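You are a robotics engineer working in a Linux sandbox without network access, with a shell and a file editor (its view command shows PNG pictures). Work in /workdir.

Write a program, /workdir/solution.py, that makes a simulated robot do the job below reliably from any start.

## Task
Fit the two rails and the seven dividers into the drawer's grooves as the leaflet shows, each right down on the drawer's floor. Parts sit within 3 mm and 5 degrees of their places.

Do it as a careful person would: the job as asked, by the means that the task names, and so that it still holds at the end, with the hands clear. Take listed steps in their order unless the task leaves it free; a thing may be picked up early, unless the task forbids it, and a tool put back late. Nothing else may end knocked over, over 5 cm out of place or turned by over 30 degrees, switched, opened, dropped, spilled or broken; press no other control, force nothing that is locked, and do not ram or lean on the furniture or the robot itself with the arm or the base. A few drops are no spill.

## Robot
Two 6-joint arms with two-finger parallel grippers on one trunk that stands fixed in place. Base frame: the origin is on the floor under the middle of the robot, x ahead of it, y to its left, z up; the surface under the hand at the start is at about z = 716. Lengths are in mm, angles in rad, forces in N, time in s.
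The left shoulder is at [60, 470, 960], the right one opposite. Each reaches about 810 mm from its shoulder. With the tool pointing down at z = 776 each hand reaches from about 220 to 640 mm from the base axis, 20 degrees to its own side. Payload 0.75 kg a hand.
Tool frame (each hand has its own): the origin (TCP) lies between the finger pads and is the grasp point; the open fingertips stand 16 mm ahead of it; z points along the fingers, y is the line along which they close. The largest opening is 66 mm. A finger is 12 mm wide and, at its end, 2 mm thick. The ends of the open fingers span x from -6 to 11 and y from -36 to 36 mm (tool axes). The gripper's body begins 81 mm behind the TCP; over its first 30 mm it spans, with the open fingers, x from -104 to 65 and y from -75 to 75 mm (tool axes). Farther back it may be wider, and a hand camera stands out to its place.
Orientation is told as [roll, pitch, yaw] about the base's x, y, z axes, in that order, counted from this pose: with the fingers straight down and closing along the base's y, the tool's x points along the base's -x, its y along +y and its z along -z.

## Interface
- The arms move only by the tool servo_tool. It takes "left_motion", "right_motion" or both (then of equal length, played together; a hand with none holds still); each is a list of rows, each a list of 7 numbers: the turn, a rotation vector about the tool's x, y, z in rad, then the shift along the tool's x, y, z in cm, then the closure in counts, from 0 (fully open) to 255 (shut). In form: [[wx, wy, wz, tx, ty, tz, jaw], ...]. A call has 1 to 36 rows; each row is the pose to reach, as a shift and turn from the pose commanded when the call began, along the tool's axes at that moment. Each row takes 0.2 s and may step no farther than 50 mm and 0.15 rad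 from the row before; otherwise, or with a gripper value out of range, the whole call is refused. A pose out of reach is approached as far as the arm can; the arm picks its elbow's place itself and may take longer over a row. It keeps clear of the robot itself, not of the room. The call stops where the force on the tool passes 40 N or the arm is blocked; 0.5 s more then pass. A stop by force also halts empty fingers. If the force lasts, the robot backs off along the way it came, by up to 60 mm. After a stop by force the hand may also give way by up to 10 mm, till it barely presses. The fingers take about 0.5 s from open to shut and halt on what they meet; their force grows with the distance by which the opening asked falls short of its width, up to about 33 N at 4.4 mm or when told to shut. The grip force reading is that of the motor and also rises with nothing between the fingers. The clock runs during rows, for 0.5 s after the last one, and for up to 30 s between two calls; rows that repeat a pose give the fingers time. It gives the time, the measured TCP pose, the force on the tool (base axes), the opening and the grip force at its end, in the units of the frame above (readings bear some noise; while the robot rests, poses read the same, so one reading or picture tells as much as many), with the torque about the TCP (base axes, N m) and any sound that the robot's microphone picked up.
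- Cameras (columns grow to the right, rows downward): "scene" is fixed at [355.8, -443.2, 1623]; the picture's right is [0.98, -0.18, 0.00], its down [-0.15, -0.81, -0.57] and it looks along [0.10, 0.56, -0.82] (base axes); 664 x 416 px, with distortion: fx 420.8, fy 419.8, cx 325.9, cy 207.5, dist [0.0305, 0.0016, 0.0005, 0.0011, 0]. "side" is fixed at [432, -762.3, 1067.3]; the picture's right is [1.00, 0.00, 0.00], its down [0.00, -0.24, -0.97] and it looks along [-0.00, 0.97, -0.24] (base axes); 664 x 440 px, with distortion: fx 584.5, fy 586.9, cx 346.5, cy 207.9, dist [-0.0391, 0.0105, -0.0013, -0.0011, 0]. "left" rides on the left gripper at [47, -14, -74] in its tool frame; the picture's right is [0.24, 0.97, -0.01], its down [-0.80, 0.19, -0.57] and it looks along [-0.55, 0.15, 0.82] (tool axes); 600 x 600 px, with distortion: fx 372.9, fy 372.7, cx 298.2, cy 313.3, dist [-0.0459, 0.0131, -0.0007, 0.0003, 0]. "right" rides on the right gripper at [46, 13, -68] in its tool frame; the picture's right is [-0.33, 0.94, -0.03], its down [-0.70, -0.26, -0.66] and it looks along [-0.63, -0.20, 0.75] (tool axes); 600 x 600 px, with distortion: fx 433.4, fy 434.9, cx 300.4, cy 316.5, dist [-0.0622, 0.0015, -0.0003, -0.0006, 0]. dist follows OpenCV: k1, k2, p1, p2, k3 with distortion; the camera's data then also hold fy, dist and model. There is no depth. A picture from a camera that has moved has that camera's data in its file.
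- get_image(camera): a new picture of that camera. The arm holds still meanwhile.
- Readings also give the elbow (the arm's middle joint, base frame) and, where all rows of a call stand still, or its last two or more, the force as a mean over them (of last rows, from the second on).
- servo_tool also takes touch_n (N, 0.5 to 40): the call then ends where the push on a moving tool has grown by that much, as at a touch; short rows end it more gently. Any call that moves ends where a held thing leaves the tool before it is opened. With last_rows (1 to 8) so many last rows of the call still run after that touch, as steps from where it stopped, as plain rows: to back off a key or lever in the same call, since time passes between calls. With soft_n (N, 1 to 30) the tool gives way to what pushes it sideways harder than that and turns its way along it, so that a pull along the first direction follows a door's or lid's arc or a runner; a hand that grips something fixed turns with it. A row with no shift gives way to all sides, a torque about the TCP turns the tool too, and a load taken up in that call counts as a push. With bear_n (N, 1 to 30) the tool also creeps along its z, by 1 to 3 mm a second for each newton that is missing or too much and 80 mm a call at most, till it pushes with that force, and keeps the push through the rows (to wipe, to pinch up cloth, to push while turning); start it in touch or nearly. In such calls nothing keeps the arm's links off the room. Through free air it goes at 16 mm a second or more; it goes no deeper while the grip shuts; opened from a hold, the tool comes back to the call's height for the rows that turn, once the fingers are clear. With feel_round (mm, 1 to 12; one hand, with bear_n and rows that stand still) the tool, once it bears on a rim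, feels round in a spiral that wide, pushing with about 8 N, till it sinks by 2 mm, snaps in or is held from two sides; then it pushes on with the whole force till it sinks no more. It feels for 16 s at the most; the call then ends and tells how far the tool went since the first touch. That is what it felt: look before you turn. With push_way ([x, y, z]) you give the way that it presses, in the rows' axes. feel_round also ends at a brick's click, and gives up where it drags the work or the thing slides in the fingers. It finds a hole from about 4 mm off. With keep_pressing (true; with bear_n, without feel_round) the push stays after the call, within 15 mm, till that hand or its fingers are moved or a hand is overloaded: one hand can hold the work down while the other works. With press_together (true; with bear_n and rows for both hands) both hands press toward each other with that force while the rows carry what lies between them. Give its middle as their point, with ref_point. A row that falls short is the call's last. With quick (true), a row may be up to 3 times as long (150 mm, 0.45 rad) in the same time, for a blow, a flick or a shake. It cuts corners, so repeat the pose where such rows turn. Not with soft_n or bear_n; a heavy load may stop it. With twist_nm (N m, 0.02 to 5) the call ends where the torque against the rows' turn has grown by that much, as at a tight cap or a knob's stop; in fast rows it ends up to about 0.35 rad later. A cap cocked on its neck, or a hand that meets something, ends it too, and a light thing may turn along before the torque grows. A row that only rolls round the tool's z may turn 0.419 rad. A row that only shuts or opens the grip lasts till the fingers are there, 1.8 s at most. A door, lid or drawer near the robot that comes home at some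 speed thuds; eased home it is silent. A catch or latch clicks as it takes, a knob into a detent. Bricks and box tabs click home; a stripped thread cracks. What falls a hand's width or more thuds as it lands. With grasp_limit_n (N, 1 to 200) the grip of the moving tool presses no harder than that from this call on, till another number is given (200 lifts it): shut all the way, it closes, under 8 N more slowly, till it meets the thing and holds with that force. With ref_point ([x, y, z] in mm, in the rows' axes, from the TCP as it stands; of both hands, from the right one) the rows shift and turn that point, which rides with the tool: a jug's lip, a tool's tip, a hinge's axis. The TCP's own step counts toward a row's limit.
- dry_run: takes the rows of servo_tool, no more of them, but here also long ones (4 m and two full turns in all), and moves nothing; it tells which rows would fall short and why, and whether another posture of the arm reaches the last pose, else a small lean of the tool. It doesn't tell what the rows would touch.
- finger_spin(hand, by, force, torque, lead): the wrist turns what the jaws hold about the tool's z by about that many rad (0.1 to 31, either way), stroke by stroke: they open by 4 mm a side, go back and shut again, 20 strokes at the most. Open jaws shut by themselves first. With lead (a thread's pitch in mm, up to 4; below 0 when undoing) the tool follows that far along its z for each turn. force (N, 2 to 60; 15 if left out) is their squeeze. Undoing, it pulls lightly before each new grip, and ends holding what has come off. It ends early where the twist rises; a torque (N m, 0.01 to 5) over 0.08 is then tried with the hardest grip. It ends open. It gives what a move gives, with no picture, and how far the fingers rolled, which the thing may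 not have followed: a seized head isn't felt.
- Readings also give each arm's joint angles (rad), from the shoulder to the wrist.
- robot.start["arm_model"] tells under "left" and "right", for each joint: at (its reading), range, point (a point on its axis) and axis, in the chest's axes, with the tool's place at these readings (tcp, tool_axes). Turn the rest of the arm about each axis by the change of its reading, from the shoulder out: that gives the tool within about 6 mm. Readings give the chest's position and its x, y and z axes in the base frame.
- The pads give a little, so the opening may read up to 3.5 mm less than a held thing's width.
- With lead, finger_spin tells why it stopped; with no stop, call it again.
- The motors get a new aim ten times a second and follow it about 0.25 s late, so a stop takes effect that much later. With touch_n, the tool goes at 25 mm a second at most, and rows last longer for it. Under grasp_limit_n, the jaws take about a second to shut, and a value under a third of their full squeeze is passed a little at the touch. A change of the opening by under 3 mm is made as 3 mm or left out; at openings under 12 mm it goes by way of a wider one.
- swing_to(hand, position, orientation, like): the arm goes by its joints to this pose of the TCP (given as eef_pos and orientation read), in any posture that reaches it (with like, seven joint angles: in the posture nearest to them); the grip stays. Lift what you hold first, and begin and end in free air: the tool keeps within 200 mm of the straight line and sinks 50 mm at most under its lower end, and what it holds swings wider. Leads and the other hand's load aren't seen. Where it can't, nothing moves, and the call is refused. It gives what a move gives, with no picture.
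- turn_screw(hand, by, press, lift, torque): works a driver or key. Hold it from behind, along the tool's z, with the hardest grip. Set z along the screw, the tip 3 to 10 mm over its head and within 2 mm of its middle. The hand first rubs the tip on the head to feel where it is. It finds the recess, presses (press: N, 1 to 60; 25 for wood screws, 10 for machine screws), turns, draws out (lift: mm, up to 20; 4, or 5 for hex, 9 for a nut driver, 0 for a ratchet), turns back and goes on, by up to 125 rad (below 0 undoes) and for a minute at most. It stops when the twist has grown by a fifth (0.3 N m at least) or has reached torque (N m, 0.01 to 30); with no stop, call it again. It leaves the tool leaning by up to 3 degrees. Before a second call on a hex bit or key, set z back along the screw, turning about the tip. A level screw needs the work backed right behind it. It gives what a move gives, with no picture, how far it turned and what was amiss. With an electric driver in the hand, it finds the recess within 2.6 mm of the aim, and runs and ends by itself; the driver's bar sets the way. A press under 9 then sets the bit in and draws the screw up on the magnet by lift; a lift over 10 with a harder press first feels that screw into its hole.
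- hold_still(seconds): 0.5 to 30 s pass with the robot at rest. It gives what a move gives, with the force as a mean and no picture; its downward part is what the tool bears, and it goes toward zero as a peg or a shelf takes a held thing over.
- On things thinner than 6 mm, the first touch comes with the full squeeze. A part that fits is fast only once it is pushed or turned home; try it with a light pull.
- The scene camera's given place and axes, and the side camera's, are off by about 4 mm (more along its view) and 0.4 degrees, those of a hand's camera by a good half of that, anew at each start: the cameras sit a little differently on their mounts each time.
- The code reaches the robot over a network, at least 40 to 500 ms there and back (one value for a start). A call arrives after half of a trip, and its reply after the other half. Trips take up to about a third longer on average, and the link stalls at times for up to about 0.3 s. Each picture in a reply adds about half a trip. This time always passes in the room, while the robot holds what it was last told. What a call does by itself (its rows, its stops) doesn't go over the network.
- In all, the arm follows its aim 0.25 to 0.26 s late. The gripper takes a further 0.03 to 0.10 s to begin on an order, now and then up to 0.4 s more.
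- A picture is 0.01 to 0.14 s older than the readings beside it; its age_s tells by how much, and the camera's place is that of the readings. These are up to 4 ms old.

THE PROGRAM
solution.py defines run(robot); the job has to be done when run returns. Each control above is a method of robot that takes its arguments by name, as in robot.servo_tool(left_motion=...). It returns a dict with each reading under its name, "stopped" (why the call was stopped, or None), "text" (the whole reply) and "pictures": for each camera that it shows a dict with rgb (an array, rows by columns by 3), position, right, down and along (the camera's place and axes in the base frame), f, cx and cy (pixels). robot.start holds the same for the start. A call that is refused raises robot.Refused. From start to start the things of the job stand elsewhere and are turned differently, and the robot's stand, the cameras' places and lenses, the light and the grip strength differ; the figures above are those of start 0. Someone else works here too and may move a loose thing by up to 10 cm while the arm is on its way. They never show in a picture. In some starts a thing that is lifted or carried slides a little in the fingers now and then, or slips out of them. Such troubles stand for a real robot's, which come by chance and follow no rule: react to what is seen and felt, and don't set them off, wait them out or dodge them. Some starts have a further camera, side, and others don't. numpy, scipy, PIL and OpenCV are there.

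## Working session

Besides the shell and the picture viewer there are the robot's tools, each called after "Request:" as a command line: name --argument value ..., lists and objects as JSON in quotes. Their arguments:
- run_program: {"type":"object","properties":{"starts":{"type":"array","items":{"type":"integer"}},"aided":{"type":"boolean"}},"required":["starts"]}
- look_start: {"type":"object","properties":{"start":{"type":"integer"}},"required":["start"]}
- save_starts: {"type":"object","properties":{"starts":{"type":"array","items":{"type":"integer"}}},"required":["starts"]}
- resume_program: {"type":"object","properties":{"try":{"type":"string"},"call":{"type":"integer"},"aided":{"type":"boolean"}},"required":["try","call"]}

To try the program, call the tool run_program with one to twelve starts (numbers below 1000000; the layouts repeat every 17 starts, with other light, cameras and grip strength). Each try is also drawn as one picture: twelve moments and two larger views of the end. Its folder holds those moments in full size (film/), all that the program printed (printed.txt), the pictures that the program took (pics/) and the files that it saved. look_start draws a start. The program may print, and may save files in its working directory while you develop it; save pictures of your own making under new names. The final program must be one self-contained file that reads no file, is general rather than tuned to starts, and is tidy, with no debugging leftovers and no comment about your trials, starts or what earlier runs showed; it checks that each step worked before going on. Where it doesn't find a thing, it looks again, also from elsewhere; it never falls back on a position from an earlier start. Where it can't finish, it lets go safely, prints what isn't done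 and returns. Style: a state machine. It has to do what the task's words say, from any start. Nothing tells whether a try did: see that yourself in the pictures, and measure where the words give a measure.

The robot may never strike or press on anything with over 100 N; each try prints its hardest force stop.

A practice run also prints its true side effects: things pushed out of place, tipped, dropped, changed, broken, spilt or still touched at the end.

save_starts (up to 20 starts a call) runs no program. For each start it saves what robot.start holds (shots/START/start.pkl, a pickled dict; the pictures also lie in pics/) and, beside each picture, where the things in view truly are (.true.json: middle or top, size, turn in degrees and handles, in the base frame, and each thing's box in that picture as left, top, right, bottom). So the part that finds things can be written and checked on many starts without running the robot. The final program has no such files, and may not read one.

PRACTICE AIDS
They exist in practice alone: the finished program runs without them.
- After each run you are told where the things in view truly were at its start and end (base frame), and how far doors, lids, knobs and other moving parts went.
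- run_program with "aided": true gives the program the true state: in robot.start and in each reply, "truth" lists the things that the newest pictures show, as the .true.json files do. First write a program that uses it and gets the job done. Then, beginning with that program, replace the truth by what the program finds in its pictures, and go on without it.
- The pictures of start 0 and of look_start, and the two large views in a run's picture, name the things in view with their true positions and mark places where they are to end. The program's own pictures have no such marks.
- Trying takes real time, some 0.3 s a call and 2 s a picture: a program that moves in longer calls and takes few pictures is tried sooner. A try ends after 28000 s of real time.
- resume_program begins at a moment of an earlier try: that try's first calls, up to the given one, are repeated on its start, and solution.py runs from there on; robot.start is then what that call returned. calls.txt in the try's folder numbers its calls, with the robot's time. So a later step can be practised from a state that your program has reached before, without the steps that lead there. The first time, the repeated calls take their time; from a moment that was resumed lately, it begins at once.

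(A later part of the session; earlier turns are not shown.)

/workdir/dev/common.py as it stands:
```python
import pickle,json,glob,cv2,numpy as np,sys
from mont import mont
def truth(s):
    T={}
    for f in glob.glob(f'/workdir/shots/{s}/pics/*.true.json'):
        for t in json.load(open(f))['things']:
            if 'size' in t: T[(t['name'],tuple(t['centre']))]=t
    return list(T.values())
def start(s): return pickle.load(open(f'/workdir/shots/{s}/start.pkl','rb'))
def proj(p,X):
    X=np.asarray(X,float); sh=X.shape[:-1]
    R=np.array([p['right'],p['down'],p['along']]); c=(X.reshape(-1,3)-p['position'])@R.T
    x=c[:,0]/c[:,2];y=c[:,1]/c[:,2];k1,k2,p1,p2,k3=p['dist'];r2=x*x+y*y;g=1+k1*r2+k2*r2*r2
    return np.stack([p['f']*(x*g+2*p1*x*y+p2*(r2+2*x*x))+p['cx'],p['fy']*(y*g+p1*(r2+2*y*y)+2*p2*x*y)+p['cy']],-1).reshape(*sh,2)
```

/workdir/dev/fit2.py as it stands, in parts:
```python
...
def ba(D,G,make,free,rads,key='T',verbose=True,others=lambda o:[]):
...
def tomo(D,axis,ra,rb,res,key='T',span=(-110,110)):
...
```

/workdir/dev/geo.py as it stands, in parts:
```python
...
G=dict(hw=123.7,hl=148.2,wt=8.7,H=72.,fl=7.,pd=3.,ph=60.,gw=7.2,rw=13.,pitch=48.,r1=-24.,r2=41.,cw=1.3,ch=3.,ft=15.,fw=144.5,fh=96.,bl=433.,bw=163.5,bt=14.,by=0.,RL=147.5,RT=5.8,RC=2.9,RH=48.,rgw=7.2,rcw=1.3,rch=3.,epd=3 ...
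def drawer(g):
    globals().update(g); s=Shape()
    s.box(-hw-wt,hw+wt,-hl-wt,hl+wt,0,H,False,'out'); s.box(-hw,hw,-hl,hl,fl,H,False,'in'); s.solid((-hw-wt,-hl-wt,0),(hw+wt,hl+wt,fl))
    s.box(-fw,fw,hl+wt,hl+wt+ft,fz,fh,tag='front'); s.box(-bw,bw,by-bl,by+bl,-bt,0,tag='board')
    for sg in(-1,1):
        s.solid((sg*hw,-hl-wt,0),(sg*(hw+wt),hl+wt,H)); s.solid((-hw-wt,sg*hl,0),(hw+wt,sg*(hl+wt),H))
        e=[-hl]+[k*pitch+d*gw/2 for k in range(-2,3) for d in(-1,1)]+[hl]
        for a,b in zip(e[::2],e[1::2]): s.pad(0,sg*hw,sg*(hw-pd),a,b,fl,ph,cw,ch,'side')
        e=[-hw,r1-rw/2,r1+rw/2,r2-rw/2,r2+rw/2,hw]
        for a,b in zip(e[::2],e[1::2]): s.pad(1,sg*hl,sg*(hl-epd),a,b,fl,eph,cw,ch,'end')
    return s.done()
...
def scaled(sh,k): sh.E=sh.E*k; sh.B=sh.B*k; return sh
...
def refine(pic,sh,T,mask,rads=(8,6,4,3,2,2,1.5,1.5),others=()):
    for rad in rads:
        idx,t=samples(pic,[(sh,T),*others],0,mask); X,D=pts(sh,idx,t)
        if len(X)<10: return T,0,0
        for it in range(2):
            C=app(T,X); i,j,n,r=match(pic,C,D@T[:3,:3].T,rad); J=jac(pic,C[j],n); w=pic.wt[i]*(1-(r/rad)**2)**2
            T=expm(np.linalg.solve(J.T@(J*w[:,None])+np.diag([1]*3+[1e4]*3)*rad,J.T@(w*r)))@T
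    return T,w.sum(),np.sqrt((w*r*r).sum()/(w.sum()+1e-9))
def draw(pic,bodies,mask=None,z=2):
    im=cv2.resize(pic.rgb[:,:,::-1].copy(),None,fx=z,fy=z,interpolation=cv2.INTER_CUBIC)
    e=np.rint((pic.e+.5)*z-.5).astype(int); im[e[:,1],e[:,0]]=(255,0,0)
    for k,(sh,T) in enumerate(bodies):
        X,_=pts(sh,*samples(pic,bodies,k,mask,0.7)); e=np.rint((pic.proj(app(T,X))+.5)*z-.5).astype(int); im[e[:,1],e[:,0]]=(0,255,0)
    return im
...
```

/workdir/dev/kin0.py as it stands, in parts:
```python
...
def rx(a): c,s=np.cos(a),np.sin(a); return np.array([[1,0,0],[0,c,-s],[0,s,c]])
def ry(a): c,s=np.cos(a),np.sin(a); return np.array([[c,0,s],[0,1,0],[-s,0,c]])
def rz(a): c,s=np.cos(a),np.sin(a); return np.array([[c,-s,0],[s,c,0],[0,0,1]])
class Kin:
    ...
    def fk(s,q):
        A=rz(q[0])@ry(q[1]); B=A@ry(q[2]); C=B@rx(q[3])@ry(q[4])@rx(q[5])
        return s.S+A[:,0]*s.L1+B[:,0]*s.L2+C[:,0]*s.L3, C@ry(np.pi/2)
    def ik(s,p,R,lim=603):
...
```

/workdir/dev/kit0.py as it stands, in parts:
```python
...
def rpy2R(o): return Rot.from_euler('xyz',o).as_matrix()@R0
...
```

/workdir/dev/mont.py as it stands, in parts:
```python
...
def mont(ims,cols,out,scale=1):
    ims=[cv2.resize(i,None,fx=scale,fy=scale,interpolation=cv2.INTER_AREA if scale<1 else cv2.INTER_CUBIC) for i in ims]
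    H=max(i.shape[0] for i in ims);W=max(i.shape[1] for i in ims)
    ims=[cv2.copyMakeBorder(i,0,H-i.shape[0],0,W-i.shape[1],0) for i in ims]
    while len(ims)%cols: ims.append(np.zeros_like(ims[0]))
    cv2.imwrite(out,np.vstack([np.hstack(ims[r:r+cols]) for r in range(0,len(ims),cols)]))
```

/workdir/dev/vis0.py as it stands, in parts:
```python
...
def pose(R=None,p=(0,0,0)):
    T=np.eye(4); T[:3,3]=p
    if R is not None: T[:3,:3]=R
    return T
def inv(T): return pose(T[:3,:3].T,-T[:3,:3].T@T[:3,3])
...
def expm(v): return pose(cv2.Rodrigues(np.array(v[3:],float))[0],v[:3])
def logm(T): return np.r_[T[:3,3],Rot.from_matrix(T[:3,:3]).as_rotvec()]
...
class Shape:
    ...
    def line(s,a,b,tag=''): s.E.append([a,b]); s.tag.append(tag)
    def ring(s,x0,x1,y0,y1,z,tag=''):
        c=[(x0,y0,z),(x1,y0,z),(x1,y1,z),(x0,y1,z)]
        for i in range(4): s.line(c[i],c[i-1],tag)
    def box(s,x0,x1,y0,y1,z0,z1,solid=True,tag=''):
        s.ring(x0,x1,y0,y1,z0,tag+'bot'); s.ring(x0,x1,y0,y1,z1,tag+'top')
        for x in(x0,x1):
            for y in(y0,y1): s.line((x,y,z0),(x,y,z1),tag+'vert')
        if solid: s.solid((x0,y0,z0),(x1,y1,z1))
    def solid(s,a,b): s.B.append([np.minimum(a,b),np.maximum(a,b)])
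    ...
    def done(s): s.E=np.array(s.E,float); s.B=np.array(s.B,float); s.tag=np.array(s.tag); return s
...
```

View /workdir/view/a.png

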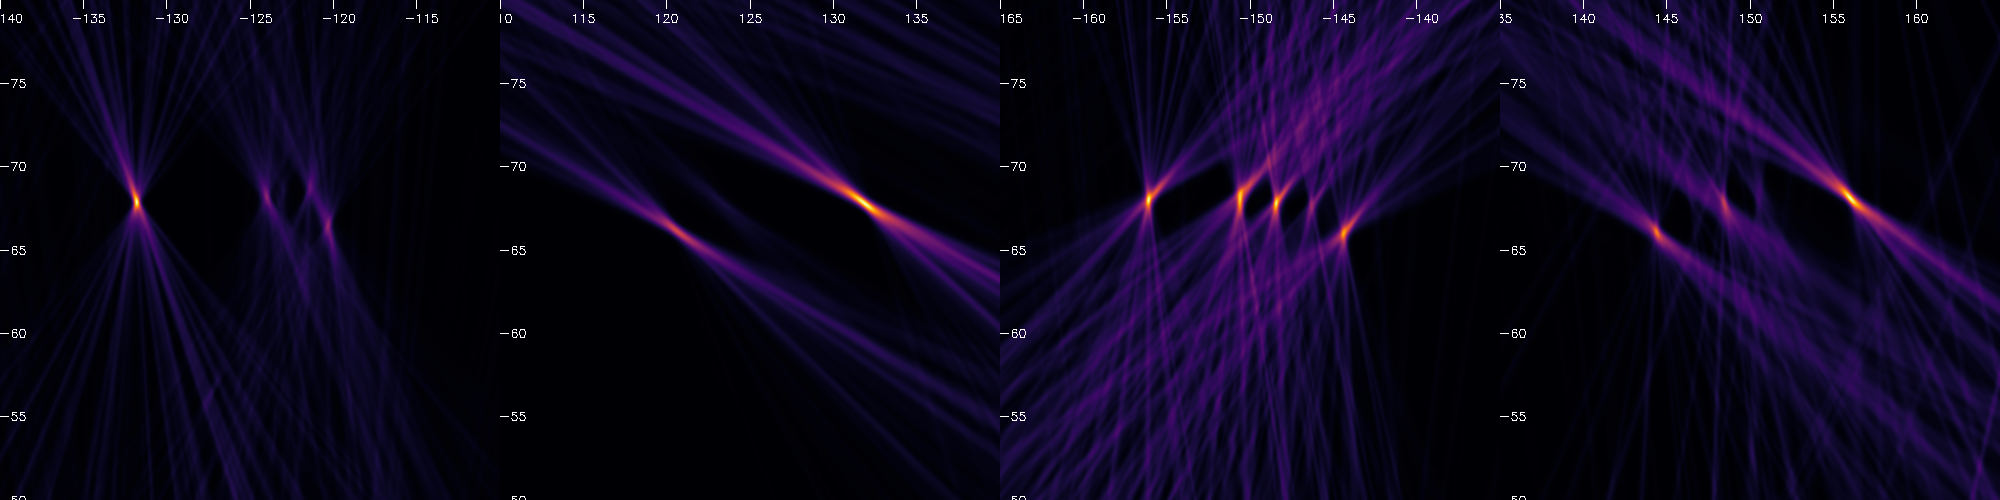

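```bash
cd /workdir; python3 - <<'EOF'
s=open('dev/geo.py').read()
s=s.replace("s.box(-hw,hw,-hl,hl,fl,H,False,'in');","s.ring(-hw,hw,-hl-ec,hl+ec,H,'in'); s.ring(-hw,hw,-hl,hl,fl,'in');")
s=s.replace("s.solid((-hw-wt,sg*hl,0),(hw+wt,sg*(hl+wt),H))","s.solid((-hw-wt,sg*hl,0),(hw+wt,sg*(hl+ewt),H-ec)); s.solid((-hw-wt,sg*(hl+ec),0),(hw+wt,sg*(hl+ewt),H))")
s=s.replace("hl+wt","hl+ewt").replace("hl-wt","hl-ewt").replace("fz=0.)","fz=0.,ec=2.,ewt=7.7)").replace("ph,cw,ch,'side')","H,cw,ch,'side',False)").replace("eph,cw,ch,'end')","H,cw,ch,'end',False); s.line((a+cw,sg*hl,H),(b-cw,sg*hl,H),'endback')")
open('dev/geo.py','w').write(s)
EOF
cat > dev/fit3.py <<'EOF'
from fit2 import *
G0=dict(G); G,D=pickle.load(open('dev/D2.pkl','rb')); G={**G0,**G}; G.update(cw=2,ch=2,H=68)
free='hw hl wt ewt H fl pd gw rw pitch r1 r2 ft fw fh bl bt epd cw ch ec'.split()
ba(D[::3],G,drawer,free,[2,2,1.5,1.5,1.2,1.2,1,1,1,1])
for o in D:
    sh=scaled(drawer(G),o['sc']); o['T'],o['w'],o['rms']=refine(o['pic'],sh,o['T'],o['mask'],(6,4,3,2,1.5,1.2,1,1))
ba(D,G,drawer,free,[1,1,1])
print(np.round([o['rms'] for o in D],2))
pickle.dump((G,D),open('dev/D3.pkl','wb'))
mont([tomo(D,1,(-135,-115),(58,78),.04),tomo(D,1,(115,135),(58,78),.04),tomo(D,2,(110,130),(-10,10),.04,span=(15,60)),tomo(D,2,(-34,-14),(-156,-136),.04,span=(15,60))],4,'view/a.png')
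EOF
export OMP_NUM_THREADS=1 OPENBLAS_NUM_THREADS=1; time python3 dev/fit3.py
```

```text
1 194801 0.222 {'hw': 123.95, 'hl': 148.42, 'wt': 7.87, 'ewt': 7.68, 'H': 67.88, 'fl': 9.84, 'pd': 3.56, 'gw': 6.53, 'rw': 11.94, 'pitch': 48.18, 'r1': -24.06, 'r2': 41.42, 'ft': 18.15, 'fw': 143.87, 'fh': 96.28, 'bl': 433.36, 'bt': 13.49, 'epd': 4.07, 'cw': 1.99, 'ch': 1.68, 'ec': 2.21}
1 583880 0.222 {'hw': 123.95, 'hl': 148.44, 'wt': 7.9, 'ewt': 7.7, 'H': 67.91, 'fl': 9.85, 'pd': 3.54, 'gw': 6.49, 'rw': 11.96, 'pitch': 48.18, 'r1': -24.07, 'r2': 41.44, 'ft': 18.11, 'fw': 143.89, 'fh': 96.32, 'bl': 433.2, 'bt': 13.43, 'epd': 4.06, 'cw': 1.99, 'ch': 1.67, 'ec': 2.22}
[0.2  0.22 0.23 0.22 0.24 0.23 0.2  0.2  0.21 0.22 0.19 0.19 0.24 0.22
 0.22 0.21 0.22 0.22 0.21 0.21 0.22 0.26 0.21 0.2  0.22 0.21 0.21 0.21
 0.24 0.24 0.21 0.22 0.23 0.21 0.29 0.24 0.22 0.22 0.22 0.21 0.21 0.22
 0.22 0.2  0.19 0.18 0.21 0.21 0.22 0.2  0.21 0.22 0.19 0.19 0.22 0.19
 0.19 0.2  0.23 0.23 0.2  0.19 0.22 0.24 0.22 0.22 0.19 0.2  0.2  0.23
 0.18 0.18 0.25 0.22 0.22 0.22 0.2  0.21 0.21 0.21 0.22 0.19 0.25 0.24
 0.25 0.22 0.21 0.22 0.23 0.22 0.25 0.21 0.26 0.23 0.22 0.23 0.2  0.2
 0.21 0.18 0.21 0.22 0.24 0.26 0.23 0.19 0.23 0.22 0.21 0.21 0.2  0.19
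 0.22 0.23 0.27 0.21 0.21 0.19 0.24 0.28 0.25 0.23 0.22 0.18 0.24 0.26
 0.25 0.24 0.23 0.24 0.24 0.24 0.23 0.22 0.22 0.22 0.22 0.21 0.24 0.26
 0.25 0.24 0.26 0.25 0.3  0.21 0.29 0.29 0.21 0.27 0.25 0.23 0.26 0.3
 0.24 0.29 0.23 0.21 0.21 0.19 0.25 0.21 0.22 0.2  0.2  0.24 0.22 0.23
 0.21 0.26 0.24 0.24 0.29 0.23 0.27 0.22 0.23 0.2  0.31 0.33 0.21 0.24
 0.25 0.24 0.22 0.21 0.22 0.2  0.21 0.28 0.18 0.17]
real	1m38.506s
user	1m30.443s
sys	0m7.869s
```

View /workdir/view/a.png

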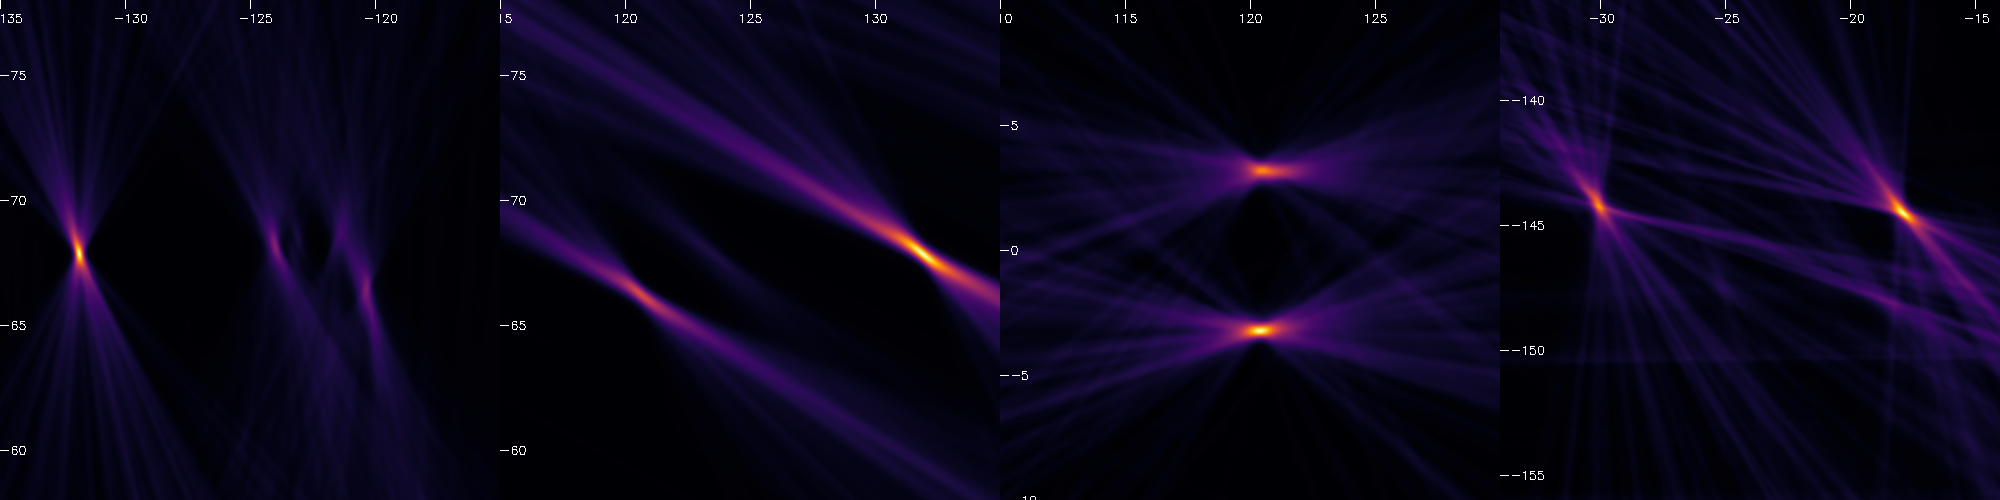

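```bash
cd /workdir
cat > dev/cal1.py <<'EOF'
from fit2 import *
from kin0 import *
from scipy.optimize import least_squares
np.set_printoptions(precision=2,suppress=True,linewidth=170)
G,D=pickle.load(open('dev/D3.pkl','rb'))
S=[dict(s=o['s'],h=o['h'],T=o['T'],camT=o['pic'].T,W=o['W'],rd=o['rd'],qc=o['qc'],cov=o['cov']) for o in D]
pickle.dump((G,S),open('dev/S3.pkl','wb'))
EOF
python3 dev/cal1.py; cat > dev/cal2.py <<'EOF'
from geo import *
from kin0 import *
from scipy.optimize import least_squares
np.set_printoptions(precision=1,suppress=True,linewidth=170)
G,S=pickle.load(open('dev/S3.pkl','rb'))
def grav(k,q):
    A=rz(q[0])@ry(q[1]); B=A@ry(q[2]); B2=B@rx(q[3]); B3=B2@ry(q[4]); p,R=k.fk(q)
    E=k.S+A[:,0]*k.L1; Wr=E+B[:,0]*k.L2
    ms=[(0.8,k.S+A[:,0]*200,1),(0.74,E+B[:,0]*180,2),(0.9,p+R@[-12,0,-120],5)]
    ax=[[0,0,1],A[:,1],A[:,1],B[:,0],B2[:,1],B3[:,0]]; pt=[k.S,k.S,E,Wr,Wr,Wr]
    return np.array([sum(np.cross(c-pt[j],[0,0,-9.81e-3*m])@ax[j] for m,c,l in ms if l>=j) for j in range(6)])
if __name__=='__main__':
 for s in(9,2,14,5):
  for h in('left','right'):
    O=[o for o in S if o['s']==s and o['h']==h]; k=Kin(start(s)['arm_model'][h],None)
    Ts=[pose(rpy2R(o['rd'][h+'_orientation']),o['rd'][h+'_eef_pos']) for o in O]
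    X0=inv(Ts[0])@O[0]['camT']; dv=np.array([logm(inv(X0)@inv(T)@o['camT']) for T,o in zip(Ts,O)]); X=X0@expm(np.median(dv,0))
    Q=np.array([k.ik((o['camT']@inv(X))[:3,3],(o['camT']@inv(X))[:3,:3],606) for o in O]); TG=np.array([grav(k,q) for q in Q]); lag=np.array([o['qc'] for o in O])-Q; lag-=np.median(lag,0)
    print('==',s,h,'he scatter',dv.std(0)*[1,1,1,1e3,1e3,1e3])
    for name,use in(('off',[1,0,0,0]),('+grav',[1,1,0,0]),('+sign',[1,1,1,0]),('+lag',[1,1,1,1])):
        def res(x,raw=False):
            Wd=O[0]['W']@expm(np.r_[x[0:3],0,0,x[3]*1e-3]); Xh=expm(np.r_[x[4:7],x[7:10]*1e-3])@X; r=[]
            for o,q,tg,lg in zip(O,Q,TG,lag):
                p,R=k.fk(q+1e-3*(x[11:17]+use[1]*x[17:23]*tg+use[2]*x[23:29]*np.tanh(tg/0.05)+use[3]*x[29:35]*np.tanh(lg/0.003)))
                T=o['T'].copy(); T[:3,3]*=1+x[10]*1e-3; M=Wd@inv(T)@inv(Xh)
                r.append(np.r_[M[:3,3]-p,Rot.from_matrix(M[:3,:3]@R.T).as_rotvec()*1e3])
            if raw: return np.array(r)
            return np.r_[(np.array(r)/[.3,.3,.3,1.5,1.5,1.5]).ravel(),x/np.r_[.5,.5,.5,6,3,3,3,6,6,6,1,[60]*6,[20]*6,[10]*6,[10]*6]]
        f=least_squares(res,np.zeros(35),loss='soft_l1'); r=res(f.x,True); x=f.x
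        print(name,'rms',np.sqrt((r**2).mean(0)), *(('he',x[4:10],'off',x[11:17],'g',x[17:23],'sg',x[23:29],'lag',x[29:35]) if name=='+lag' else ()))
EOF
export OMP_NUM_THREADS=1 OPENBLAS_NUM_THREADS=1; time python3 dev/cal2.py
```

```text
== 9 left he scatter [0.3 0.3 0.3 2.6 1.9 1.2]
off rms [0.2 0.2 0.3 1.  0.8 0.5]
+grav rms [0.2 0.2 0.3 1.  0.8 0.4]
+sign rms [0.2 0.2 0.3 1.  0.9 0.4]
+lag rms [0.2 0.2 0.3 1.  0.9 0.4] he [ 1.7 -2.3 -5.2  2.5  0.4 -0. ] off [ 1.7 -2.1  7.6 -1.1 -2.7 -0.4] g [-0.   0.1 -0.8 -1.4  1.   1.4] sg [ 0.  -0.1  0.2  0.1 -0.1  0.2] lag [ 0.  -0.1 -0.   0.2  0.   0.1]
== 9 right he scatter [0.3 0.4 0.4 2.5 1.5 1.8]
off rms [ 1.9  0.3  3.   1.2 11.3  1.6]
+grav rms [ 1.9  0.4  3.   1.1 11.3  1.7]
+sign rms [ 1.9  0.4  3.   1.1 11.4  1.7]
+lag rms [ 1.8  0.4  3.   1.3 11.5  1.8] he [ 3.6  1.7 -0.9 -2.9  4.4 -0.4] off [-13.7  -4.1  20.6  93.3 -29.3 -59.5] g [-0.  -0.  -7.6  1.4  3.5 -4.8] sg [ 0.  -0.1  0.5 -0.5 -0.2  0.7] lag [ 0.5  0.5 -0.2 -0.   0.  -0.1]
== 2 left he scatter [0.3 0.4 0.3 2.2 1.6 1.6]
off rms [0.2 0.3 0.4 1.3 1.1 0.7]
+grav rms [0.2 0.3 0.4 1.1 1.2 0.6]
+sign rms [0.2 0.3 0.4 1.1 1.3 0.6]
+lag rms [0.2 0.2 0.4 1.  1.2 0.6] he [-1.7  2.5 -2.1 -2.6 -0.6  0.4] off [ -9.3  -0.9  13.9  21.2 -12.2  50.6] g [-0.   0.1 -2.   0.  -1.8 -4.2] sg [-0.  -0.   0.4 -0.8 -0.3  0.3] lag [-0.  -0.2 -0.1  0.6  0.7  0.1]
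== 2 right he scatter [0.4 0.4 0.3 2.1 1.5 2.3]
off rms [0.2 0.5 0.3 0.9 1.  0.8]
+grav rms [0.2 0.5 0.2 0.8 0.9 0.9]
+sign rms [0.2 0.5 0.2 0.8 0.8 0.9]
+lag rms [0.2 0.5 0.2 0.8 0.8 0.8] he [ 2.8  2.9 -2.3 -0.8  0.5  0.4] off [ -0.9  -2.7   7.4  53.5 -37.2  43.2] g [-0.   0.1 -3.2  0.4  4.6 -0.3] sg [ 0.  -0.1  0.2  0.4 -0.4  1.7] lag [ 0.1  0.1 -0.1  0.2 -0.1  0.2]
== 14 left he scatter [0.3 0.3 0.3 1.7 1.3 1.7]
off rms [1.2 1.8 1.1 7.2 9.7 3.5]
+grav rms [1.2 1.8 1.  7.2 9.3 3.4]
+sign rms [1.2 1.8 1.  7.2 9.6 3.4]
+lag rms [1.2 1.8 1.  7.2 9.5 3.2] he [-0.7 -1.   1.5 -4.7  3.7  0. ] off [  7.6   3.2   2.4 -10.5   7.8   2.3] g [ -0.    0.3  -1.8 -14.2   5.8  -2.3] sg [0.  0.1 0.1 2.7 1.  1.5] lag [ 0.1 -0.3 -0.8 -1.4  0.1 -0.7]
== 14 right he scatter [0.3 0.3 0.3 1.7 1.4 1.8]
off rms [0.4 0.6 0.8 2.2 3.7 1.7]
+grav rms [0.5 0.7 0.7 2.1 3.7 1.6]
+sign rms [0.5 0.6 0.7 2.2 3.6 1.5]
+lag rms [0.4 0.6 0.6 2.  3.7 1.3] he [-0.9 -0.3 -0.5  0.4 -5.1  0.1] off [ 15.6   3.  -28.7 -51.    3.   12.2] g [ 0.   0.2  7.1 -3.  -5.6  0.1] sg [ 0.   0.1 -0.7  1.2  0.1  0.5] lag [ 0.  -0.4 -1.8 -1.5 -0.1 -1.6]
== 5 left he scatter [0.3 0.3 0.3 1.6 1.7 1.8]
off rms [1.2 0.9 1.1 3.7 5.6 3.4]
+grav rms [1.3 0.9 1.1 3.3 5.2 3.2]
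+sign rms [1.2 0.8 1.1 3.4 5.4 3.1]
+lag rms [1.3 0.9 1.1 3.1 5.2 2.4] he [ 0.1 -1.5 -4.8  0.6  2.3 -0. ] off [ 37.4   4.3  -8.3 -68.1  42.1  -4.4] g [-0.  -0.2  0.6  0.3  9.8 -2.3] sg [-0.   0.1 -0.2 -1.6 -1.1  0.5] lag [-0.4 -0.3 -0.4 -2.2  0.3 -1.9]
== 5 right he scatter [0.3 0.3 0.2 1.1 1.5 1.5]
off rms [ 0.9  6.8  2.  22.3  4.5  5.6]
+grav rms [ 0.8  6.8  1.9 22.9  4.8  5.2]
+sign rms [ 0.7  6.8  1.9 22.9  4.9  5.2]
+lag rms [ 0.7  6.7  2.  23.   4.9  4.8] he [ 1.8  1.6 -2.1  2.  -3.4 -0.1] off [-14.6   2.8   6.4  25.9  21.2 -12.9] g [-0.   0.3 -4.2  1.3 19.2  2.1] sg [ 0.   0.1  0.2 -1.3 -0.5  0.5] lag [-0.2 -0.1 -0.2 -1.8 -0.3 -1.4]
real	1m27.251s
user	1m27.163s
sys	0m0.056s
```

```bash
cd /workdir; cat > dev/cal3.py <<'EOF'
from cal2 import *
for s in(9,2,14,5):
  for h in('left','right'):
    O=[o for o in S if o['s']==s and o['h']==h]; st=start(s); k=Kin(st['arm_model'][h],None)
    Ts=[pose(rpy2R(o['rd'][h+'_orientation']),o['rd'][h+'_eef_pos']) for o in O]
    X0=inv(Ts[0])@O[0]['camT']; dv=np.array([logm(inv(X0)@inv(T)@o['camT']) for T,o in zip(Ts,O)]); X=X0@expm(np.median(dv,0))
    Qc=np.array([k.ik((o['camT']@inv(X))[:3,3],(o['camT']@inv(X))[:3,:3],606) for o in O]); Qr=np.array([k.ik(T[:3,3],T[:3,:3],606) for T in Ts])
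    Xs=inv(pose(rpy2R(st[h+'_orientation']),st[h+'_eef_pos']))@Pic(st['pictures'][h]).T
    print('==',s,h,'start he',logm(Xs@inv(X))*[1,1,1,1e3,1e3,1e3],'dq',(Qc-Qr).std(0)*1e3)
    if s==5 and h=='left': print((Qc-Qr)[:10]*1e3)
    for nm,Q in(('cam',Qc),('read',Qr)):
        def res(x,raw=False):
            Wd=O[0]['W']@expm(np.r_[x[0:3],0,0,x[3]*1e-3]); Xh=expm(np.r_[x[4:7],x[7:10]*1e-3])@X; r=[]
            for o,q in zip(O,Q):
                p,R=k.fk(q+1e-3*(x[11:17]))
                T=o['T'].copy(); T[:3,3]*=1+x[10]*1e-3; M=Wd@inv(T)@inv(Xh)
                r.append(np.r_[M[:3,3]-p,cv2.Rodrigues(M[:3,:3]@R.T)[0][:,0]*1e3])
            if raw: return np.array(r)
            r=(np.array(r)/[.3,.3,.3,1.5,1.5,1.5]); n=np.linalg.norm(r,axis=1,keepdims=True); r=r/np.sqrt(1+n/4)
            return np.r_[r.ravel(),x/np.r_[.5,.5,.5,6,3,3,3,6,6,6,1,[60]*6]]
        f=least_squares(res,np.zeros(17)); r=res(f.x,True); x=f.x
        print(nm,'robust sd',(1.48*np.median(abs(r),0)).round(2).tolist(),'off',x[11:]); 
        if nm=='cam': print(np.linalg.norm(r[:,:3],axis=1))
EOF
export OMP_NUM_THREADS=1 OPENBLAS_NUM_THREADS=1; time python3 dev/cal3.py
```

```text
== 9 left start he [-0.1 -0.1 -0.2  0.   0.3 -0. ] dq [0.7 1.4 2.4 3.3 2.1 2.5]
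cam robust sd [0.16, 0.15, 0.27, 0.48, 0.59, 0.68] off [ 1.7 -1.9  4.6 -1.1 -2.2 -0.9]
[0.2 0.3 0.4 0.2 0.4 0.3 0.4 0.2 0.4 0.3 0.2 0.  1.1 0.4 0.3 0.1 0.3 0.4 0.3 0.7 0.6 0.9 0.5 0.2]
read robust sd [0.34, 0.4, 0.3, 1.14, 2.36, 1.25] off [ 2.  -1.6  3.6 -1.3 -0.1  0.2]
== 9 right start he [-0.  -0.2 -0.  -0.4 -0.7  0.5] dq [0.5 2.4 3.3 1.9 3.2 1.2]
cam robust sd [0.39, 0.79, 1.28, 1.81, 1.97, 1.47] off [-20.5 -11.3  -0.1  91.9 -30.2 -57.6]
[ 1.6  1.3  1.7  0.6  0.9  1.   0.8  2.2  1.7  1.5 17.2  1.3  1.4  0.8  0.5  1.5  1.2  1.5  2.2  0.5  0.7  0.9  0.3  0.3]
read robust sd [0.63, 0.9, 1.25, 3.37, 2.28, 2.13] off [-20.5 -13.9   3.6  91.9 -32.3 -57.2]
== 2 left start he [ 0.   0.   0.1  0.1 -0.  -0. ] dq [0.7 1.4 2.4 3.1 2.2 2.7]
cam robust sd [0.2, 0.25, 0.35, 1.14, 0.92, 0.54] off [ -9.   -0.3   6.4  21.3 -12.6  50.5]
[0.7 0.8 0.7 0.8 0.5 0.6 0.2 0.1 0.2 0.5 0.2 0.4 0.5 0.7 0.5 0.6 0.7 0.4 0.2 0.5 0.4 0.2 0.4 0.5]
read robust sd [0.34, 0.31, 0.39, 1.48, 1.37, 1.34] off [ -9.4  -1.2   6.4  21.5 -11.5  50.4]
== 2 right start he [ 0.2  0.2  0.2  0.4 -0.9 -0.9] dq [0.6 2.3 4.3 2.2 3.3 2.5]
cam robust sd [0.51, 0.49, 0.43, 1.1, 1.19, 1.02] off [ -7.7  -8.3   4.9  53.4 -39.3  43. ]
[2.9 1.1 1.  0.3 0.6 0.2 0.3 0.8 1.  1.2 0.3 0.6 1.  0.5 0.5 1.3 0.6 0.4 1.5 0.6 0.3 0.4 0.5 0.8]
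read robust sd [0.39, 0.56, 0.74, 2.14, 1.81, 2.1] off [ -7.8  -9.7   6.7  54.3 -39.   43. ]
== 14 left start he [ 0.1 -0.  -0.2  0.1 -0.6 -0.1] dq [0.3 1.2 2.3 2.5 2.1 1.3]
cam robust sd [0.47, 0.54, 1.1, 2.79, 2.12, 1.59] off [ 7.4  4.1 -1.9 -9.6  9.1  2.2]
[1.1 1.3 1.  1.  1.2 1.7 0.8 1.7 0.8 1.1 1.4 1.7 1.3 0.4 0.9 0.5 0.5 1.2 5.3 0.3 0.4 0.4 3.  8.7]
read robust sd [0.42, 0.44, 0.96, 2.68, 1.88, 1.27] off [ 7.2  3.5 -0.8 -9.   7.6  1.1]
== 14 right start he [ 0.   0.3  0.  -0.1 -0.8  0.9] dq [0.5 1.8 3.2 1.8 2.2 1.2]
cam robust sd [0.29, 0.6, 0.65, 1.87, 2.48, 2.02] off [ 16.1   7.1  -4.5 -49.4   3.3  11.3]
[1.5 0.8 0.8 0.5 0.4 1.5 0.5 2.3 0.9 0.3 0.5 1.2 1.  0.6 1.3 1.1 1.6 1.5 0.4 0.5 0.6 1.5 1.1 0.8]
read robust sd [0.19, 0.46, 0.82, 1.7, 0.96, 0.88] off [ 15.7   5.7  -2.8 -49.2   2.3   9.8]
== 5 left start he [-0.   0.1 -0.1  1.8  1.  -0.1] dq [0.4 2.  3.7 1.8 3.2 1.8]
[[ 0.5  0.1  1.2  0.8 -1.  -0.5]
 [ 0.1  3.5 -6.1 -1.1  4.2 -2.9]
 [ 0.1  1.2 -0.9  1.5  0.3  0.7]
 [ 0.8  0.7 -1.  -0.   2.7  2.1]
 [ 0.7  0.3  0.5  0.3 -1.9  0.9]
 [ 0.4  0.2 -0.4 -3.9  1.5  2. ]
 [ 0.4  2.5 -5.9 -2.   3.7  1.7]
 [ 0.4 -0.3  1.7 -0.3 -3.2  0.6]
 [ 0.2  0.3  1.6 -1.3 -1.1  2.2]
 [ 0.3  1.2 -3.7 -0.9  1.6  0.7]]
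cam robust sd [0.45, 0.69, 0.64, 2.98, 2.19, 3.34] off [ 37.8   0.8  -5.6 -68.   45.6  -4.7]
[1.7 2.  1.6 0.4 0.8 3.8 0.6 1.1 0.8 6.5 0.9 1.6 0.7 0.5 0.9 0.7 0.7 0.6 0.9 0.8 0.3 0.6 0.7 1.2]
read robust sd [0.37, 0.57, 0.41, 2.54, 2.04, 0.93] off [ 38.3   0.9  -5.6 -68.5  46.2  -4.8]
== 5 right start he [ 0.1  0.1 -0.2 -0.7  0.1  0. ] dq [0.4 1.7 3.2 1.6 2.3 1.6]
cam robust sd [0.5, 0.56, 0.71, 2.49, 2.84, 1.97] off [-14.6   3.4  -4.7  26.   18.2 -12.8]
[ 0.6  0.9  1.6  0.4  4.8  0.7  2.7  0.6  1.4  0.4 20.2 26.8  0.8  0.9  1.4  0.5  1.2  1.1  0.7  0.3  0.3  4.4  0.6  0.5]
read robust sd [0.33, 0.42, 0.76, 2.64, 1.9, 1.61] off [-14.8   1.2  -1.6  26.6  18.1 -13.6]
real	0m13.721s
user	0m13.510s
sys	0m0.228s
```

```bash
cd /workdir; cat > dev/cal4.py <<'EOF'
from cal2 import *
out={}
for s in(9,2,14,5):
    A={}
    for h in('left','right'):
        O=[o for o in S if o['s']==s and o['h']==h]; st=start(s); k=Kin(st['arm_model'][h],None)
        X=inv(pose(rpy2R(st[h+'_orientation']),st[h+'_eef_pos']))@Pic(st['pictures'][h]).T
        Q=np.array([k.ik((o['camT']@inv(X))[:3,3],(o['camT']@inv(X))[:3,:3],606) for o in O]); A[h]=O,k,X,Q,np.array([grav(k,q) for q in Q])
    def res(x,raw=False):
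        Wd=O[0]['W']@expm(np.r_[x[0:3],0,0,x[3]*1e-3]); r=[]
        for h,y in(('left',x[5:23]),('right',x[23:])):
            Os,k,X,Q,TG=A[h]; Xh=expm(np.r_[y[:3],y[3:6]*1e-3])@X
            for o,q,tg in zip(Os,Q,TG):
                p,R=k.fk(q+1e-3*(y[6:12]+y[12:]*tg)); T=o['T'].copy(); T[:3,3]*=1+x[4]*1e-3; M=Wd@inv(T)@inv(Xh)
                r.append(np.r_[M[:3,3]-p,cv2.Rodrigues(M[:3,:3]@R.T)[0][:,0]*1e3])
        if raw: return np.array(r)
        r=(np.array(r)/[.3,.3,.3,1.5,1.5,1.5]); n=np.linalg.norm(r,axis=1,keepdims=True); r=r/np.sqrt(1+n/4)*good[:,None]
        return np.r_[r.ravel(),x/np.r_[5,5,5,10,2,np.tile(np.r_[3,3,3,6,6,6,[60]*6,[10]*6],2)]]
    good=np.ones(48); x=least_squares(res,np.zeros(41)).x; good=np.linalg.norm(res(x,True)[:,:3],axis=1)<2.5; x=least_squares(res,x).x
    print(s,x[:5],np.sqrt((res(x,True)[good]**2).mean(0)).round(2).tolist())
    for h,y in(('left',x[5:23]),('right',x[23:])):
        print(' ',y[:6],y[6:12],y[12:]); out[s,h]=dict(X=expm(np.r_[y[:3],y[3:6]*1e-3])@A[h][2],X0=A[h][2],off=y[6:12]*1e-3,g=y[12:]*1e-3,W=O[0]['W']@expm(np.r_[x[0:3],0,0,x[3]*1e-3]))
pickle.dump(out,open('dev/cal.pkl','wb'))
EOF
export OMP_NUM_THREADS=1 OPENBLAS_NUM_THREADS=1; time python3 dev/cal4.py; cat > dev/fing.py <<'EOF'
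from fit2 import *
cal=pickle.load(open('dev/cal.pkl','rb'))
F=dict(zt=16.,xa=-3.5,xb=8.5,y0=0.,t0=2.,zs=-30.,xc=-15.,xd=21.,yi=0.,yo=17.,yj=0.)
def fingers(f,w):
    s=Shape(); globals().update(f)
    for g in(-1,1):
        P=lambda x,y,z:(x,g*(w/2+y),z)
        s.line(P(xb,y0,zt),P(xb,t0,zt)); s.line(P(xb,t0,zt),P(xd,yo,zs)); s.line(P(xb,y0,zt),P(xd,yi,zs))
        s.line(P(xa,y0,zt),P(xb,y0,zt)); s.line(P(xa,y0,zt),P(xc,yj,zs))
    s.solid((0,0,-200),(1,1,-199)); return s.done()
if __name__=='__main__':
    ims=[]
    for s,h in((14,'left'),(2,'right')):
        L=[l for l in pickle.load(open(f'runs/005_start{s}/log.pkl','rb')) if l[1]==h and l[0]=='jaw']
        for l in(L[7],L[2],L[5]):
            pic=Pic(l[2]['pictures'][h]); pic.rgb=(255*(pic.rgb/255)**.6).astype(np.uint8); ims.append(draw(pic,[(fingers(F,l[3][h+'_grip_width']),inv(cal[s,h]['X']))],None,1))
    mont(ims,3,'view/a.png')
EOF
python3 dev/fing.py
```

```text
9 [ 3.5  5.1  0.9  2.8 -2. ] [0.52, 0.44, 0.6, 1.37, 1.54, 1.44]
  [ 1.6 -1.8 -4.9  2.3  0.6  0.1] [ 11.9 -17.7  14.6  -0.8  -2.2   3.3] [ 0.   0.8 -0.2  5.4 -0.3  2.5]
  [ 3.3  1.1 -0.6 -1.9  5.1 -0.5] [-21.4 -15.7  35.7  93.4 -29.  -62.9] [-0.   0.5 -9.4  1.7  0.8  3.3]
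2 [ 5.5  5.6 -0.3  5.3  0.9] [0.26, 0.37, 0.3, 1.0, 1.14, 0.8]
  [-1.7  2.5 -2.1 -2.4 -0.4  0.7] [  5.1  -3.   12.   21.2 -12.6  51.2] [-0.   0.2 -0.9 -0.4 -4.1 -0.2]
  [ 3.   2.6 -2.3 -0.9  1.1  0.3] [-10.1  -3.    6.5  53.5 -38.3  41.8] [ 0.   0.1 -2.6  2.1  0.8  5.5]
14 [ 0.4 -2.6 -2.9 -9.3  0.6] [0.44, 0.55, 0.77, 2.58, 2.97, 1.79]
  [-0.8 -1.1  2.  -3.5  2.1 -0.1] [ 4.   9.8 -8.3 -8.5  7.3  2.1] [ 0.   0.1  0.2 -4.8  3.3 -1.7]
  [-0.9 -0.  -0.5  1.1 -5.8  0.3] [ 13.5  10.9 -24.  -49.9  -0.1  13. ] [-0.  -0.4  5.8  3.6  2.  -5.3]
5 [-3.9  1.6  0.1  5.5  1.2] [0.52, 0.64, 0.56, 2.62, 2.93, 2.38]
  [ 0.7 -0.9 -5.4  0.7 -0.6 -0.1] [ 36.1  -6.3  -0.8 -68.8  45.   -0.1] [ 0.   0.4  0.3 -5.4  1.8 -2.1]
  [ 2.4  1.2 -2.4  4.8 -4.2 -0.1] [ -9.8  -2.6  -3.   27.6  17.3 -19.2] [ 0.   0.4  0.5 -1.   5.9 -3.4]
real	0m30.027s
user	0m29.629s
sys	0m0.253s
```

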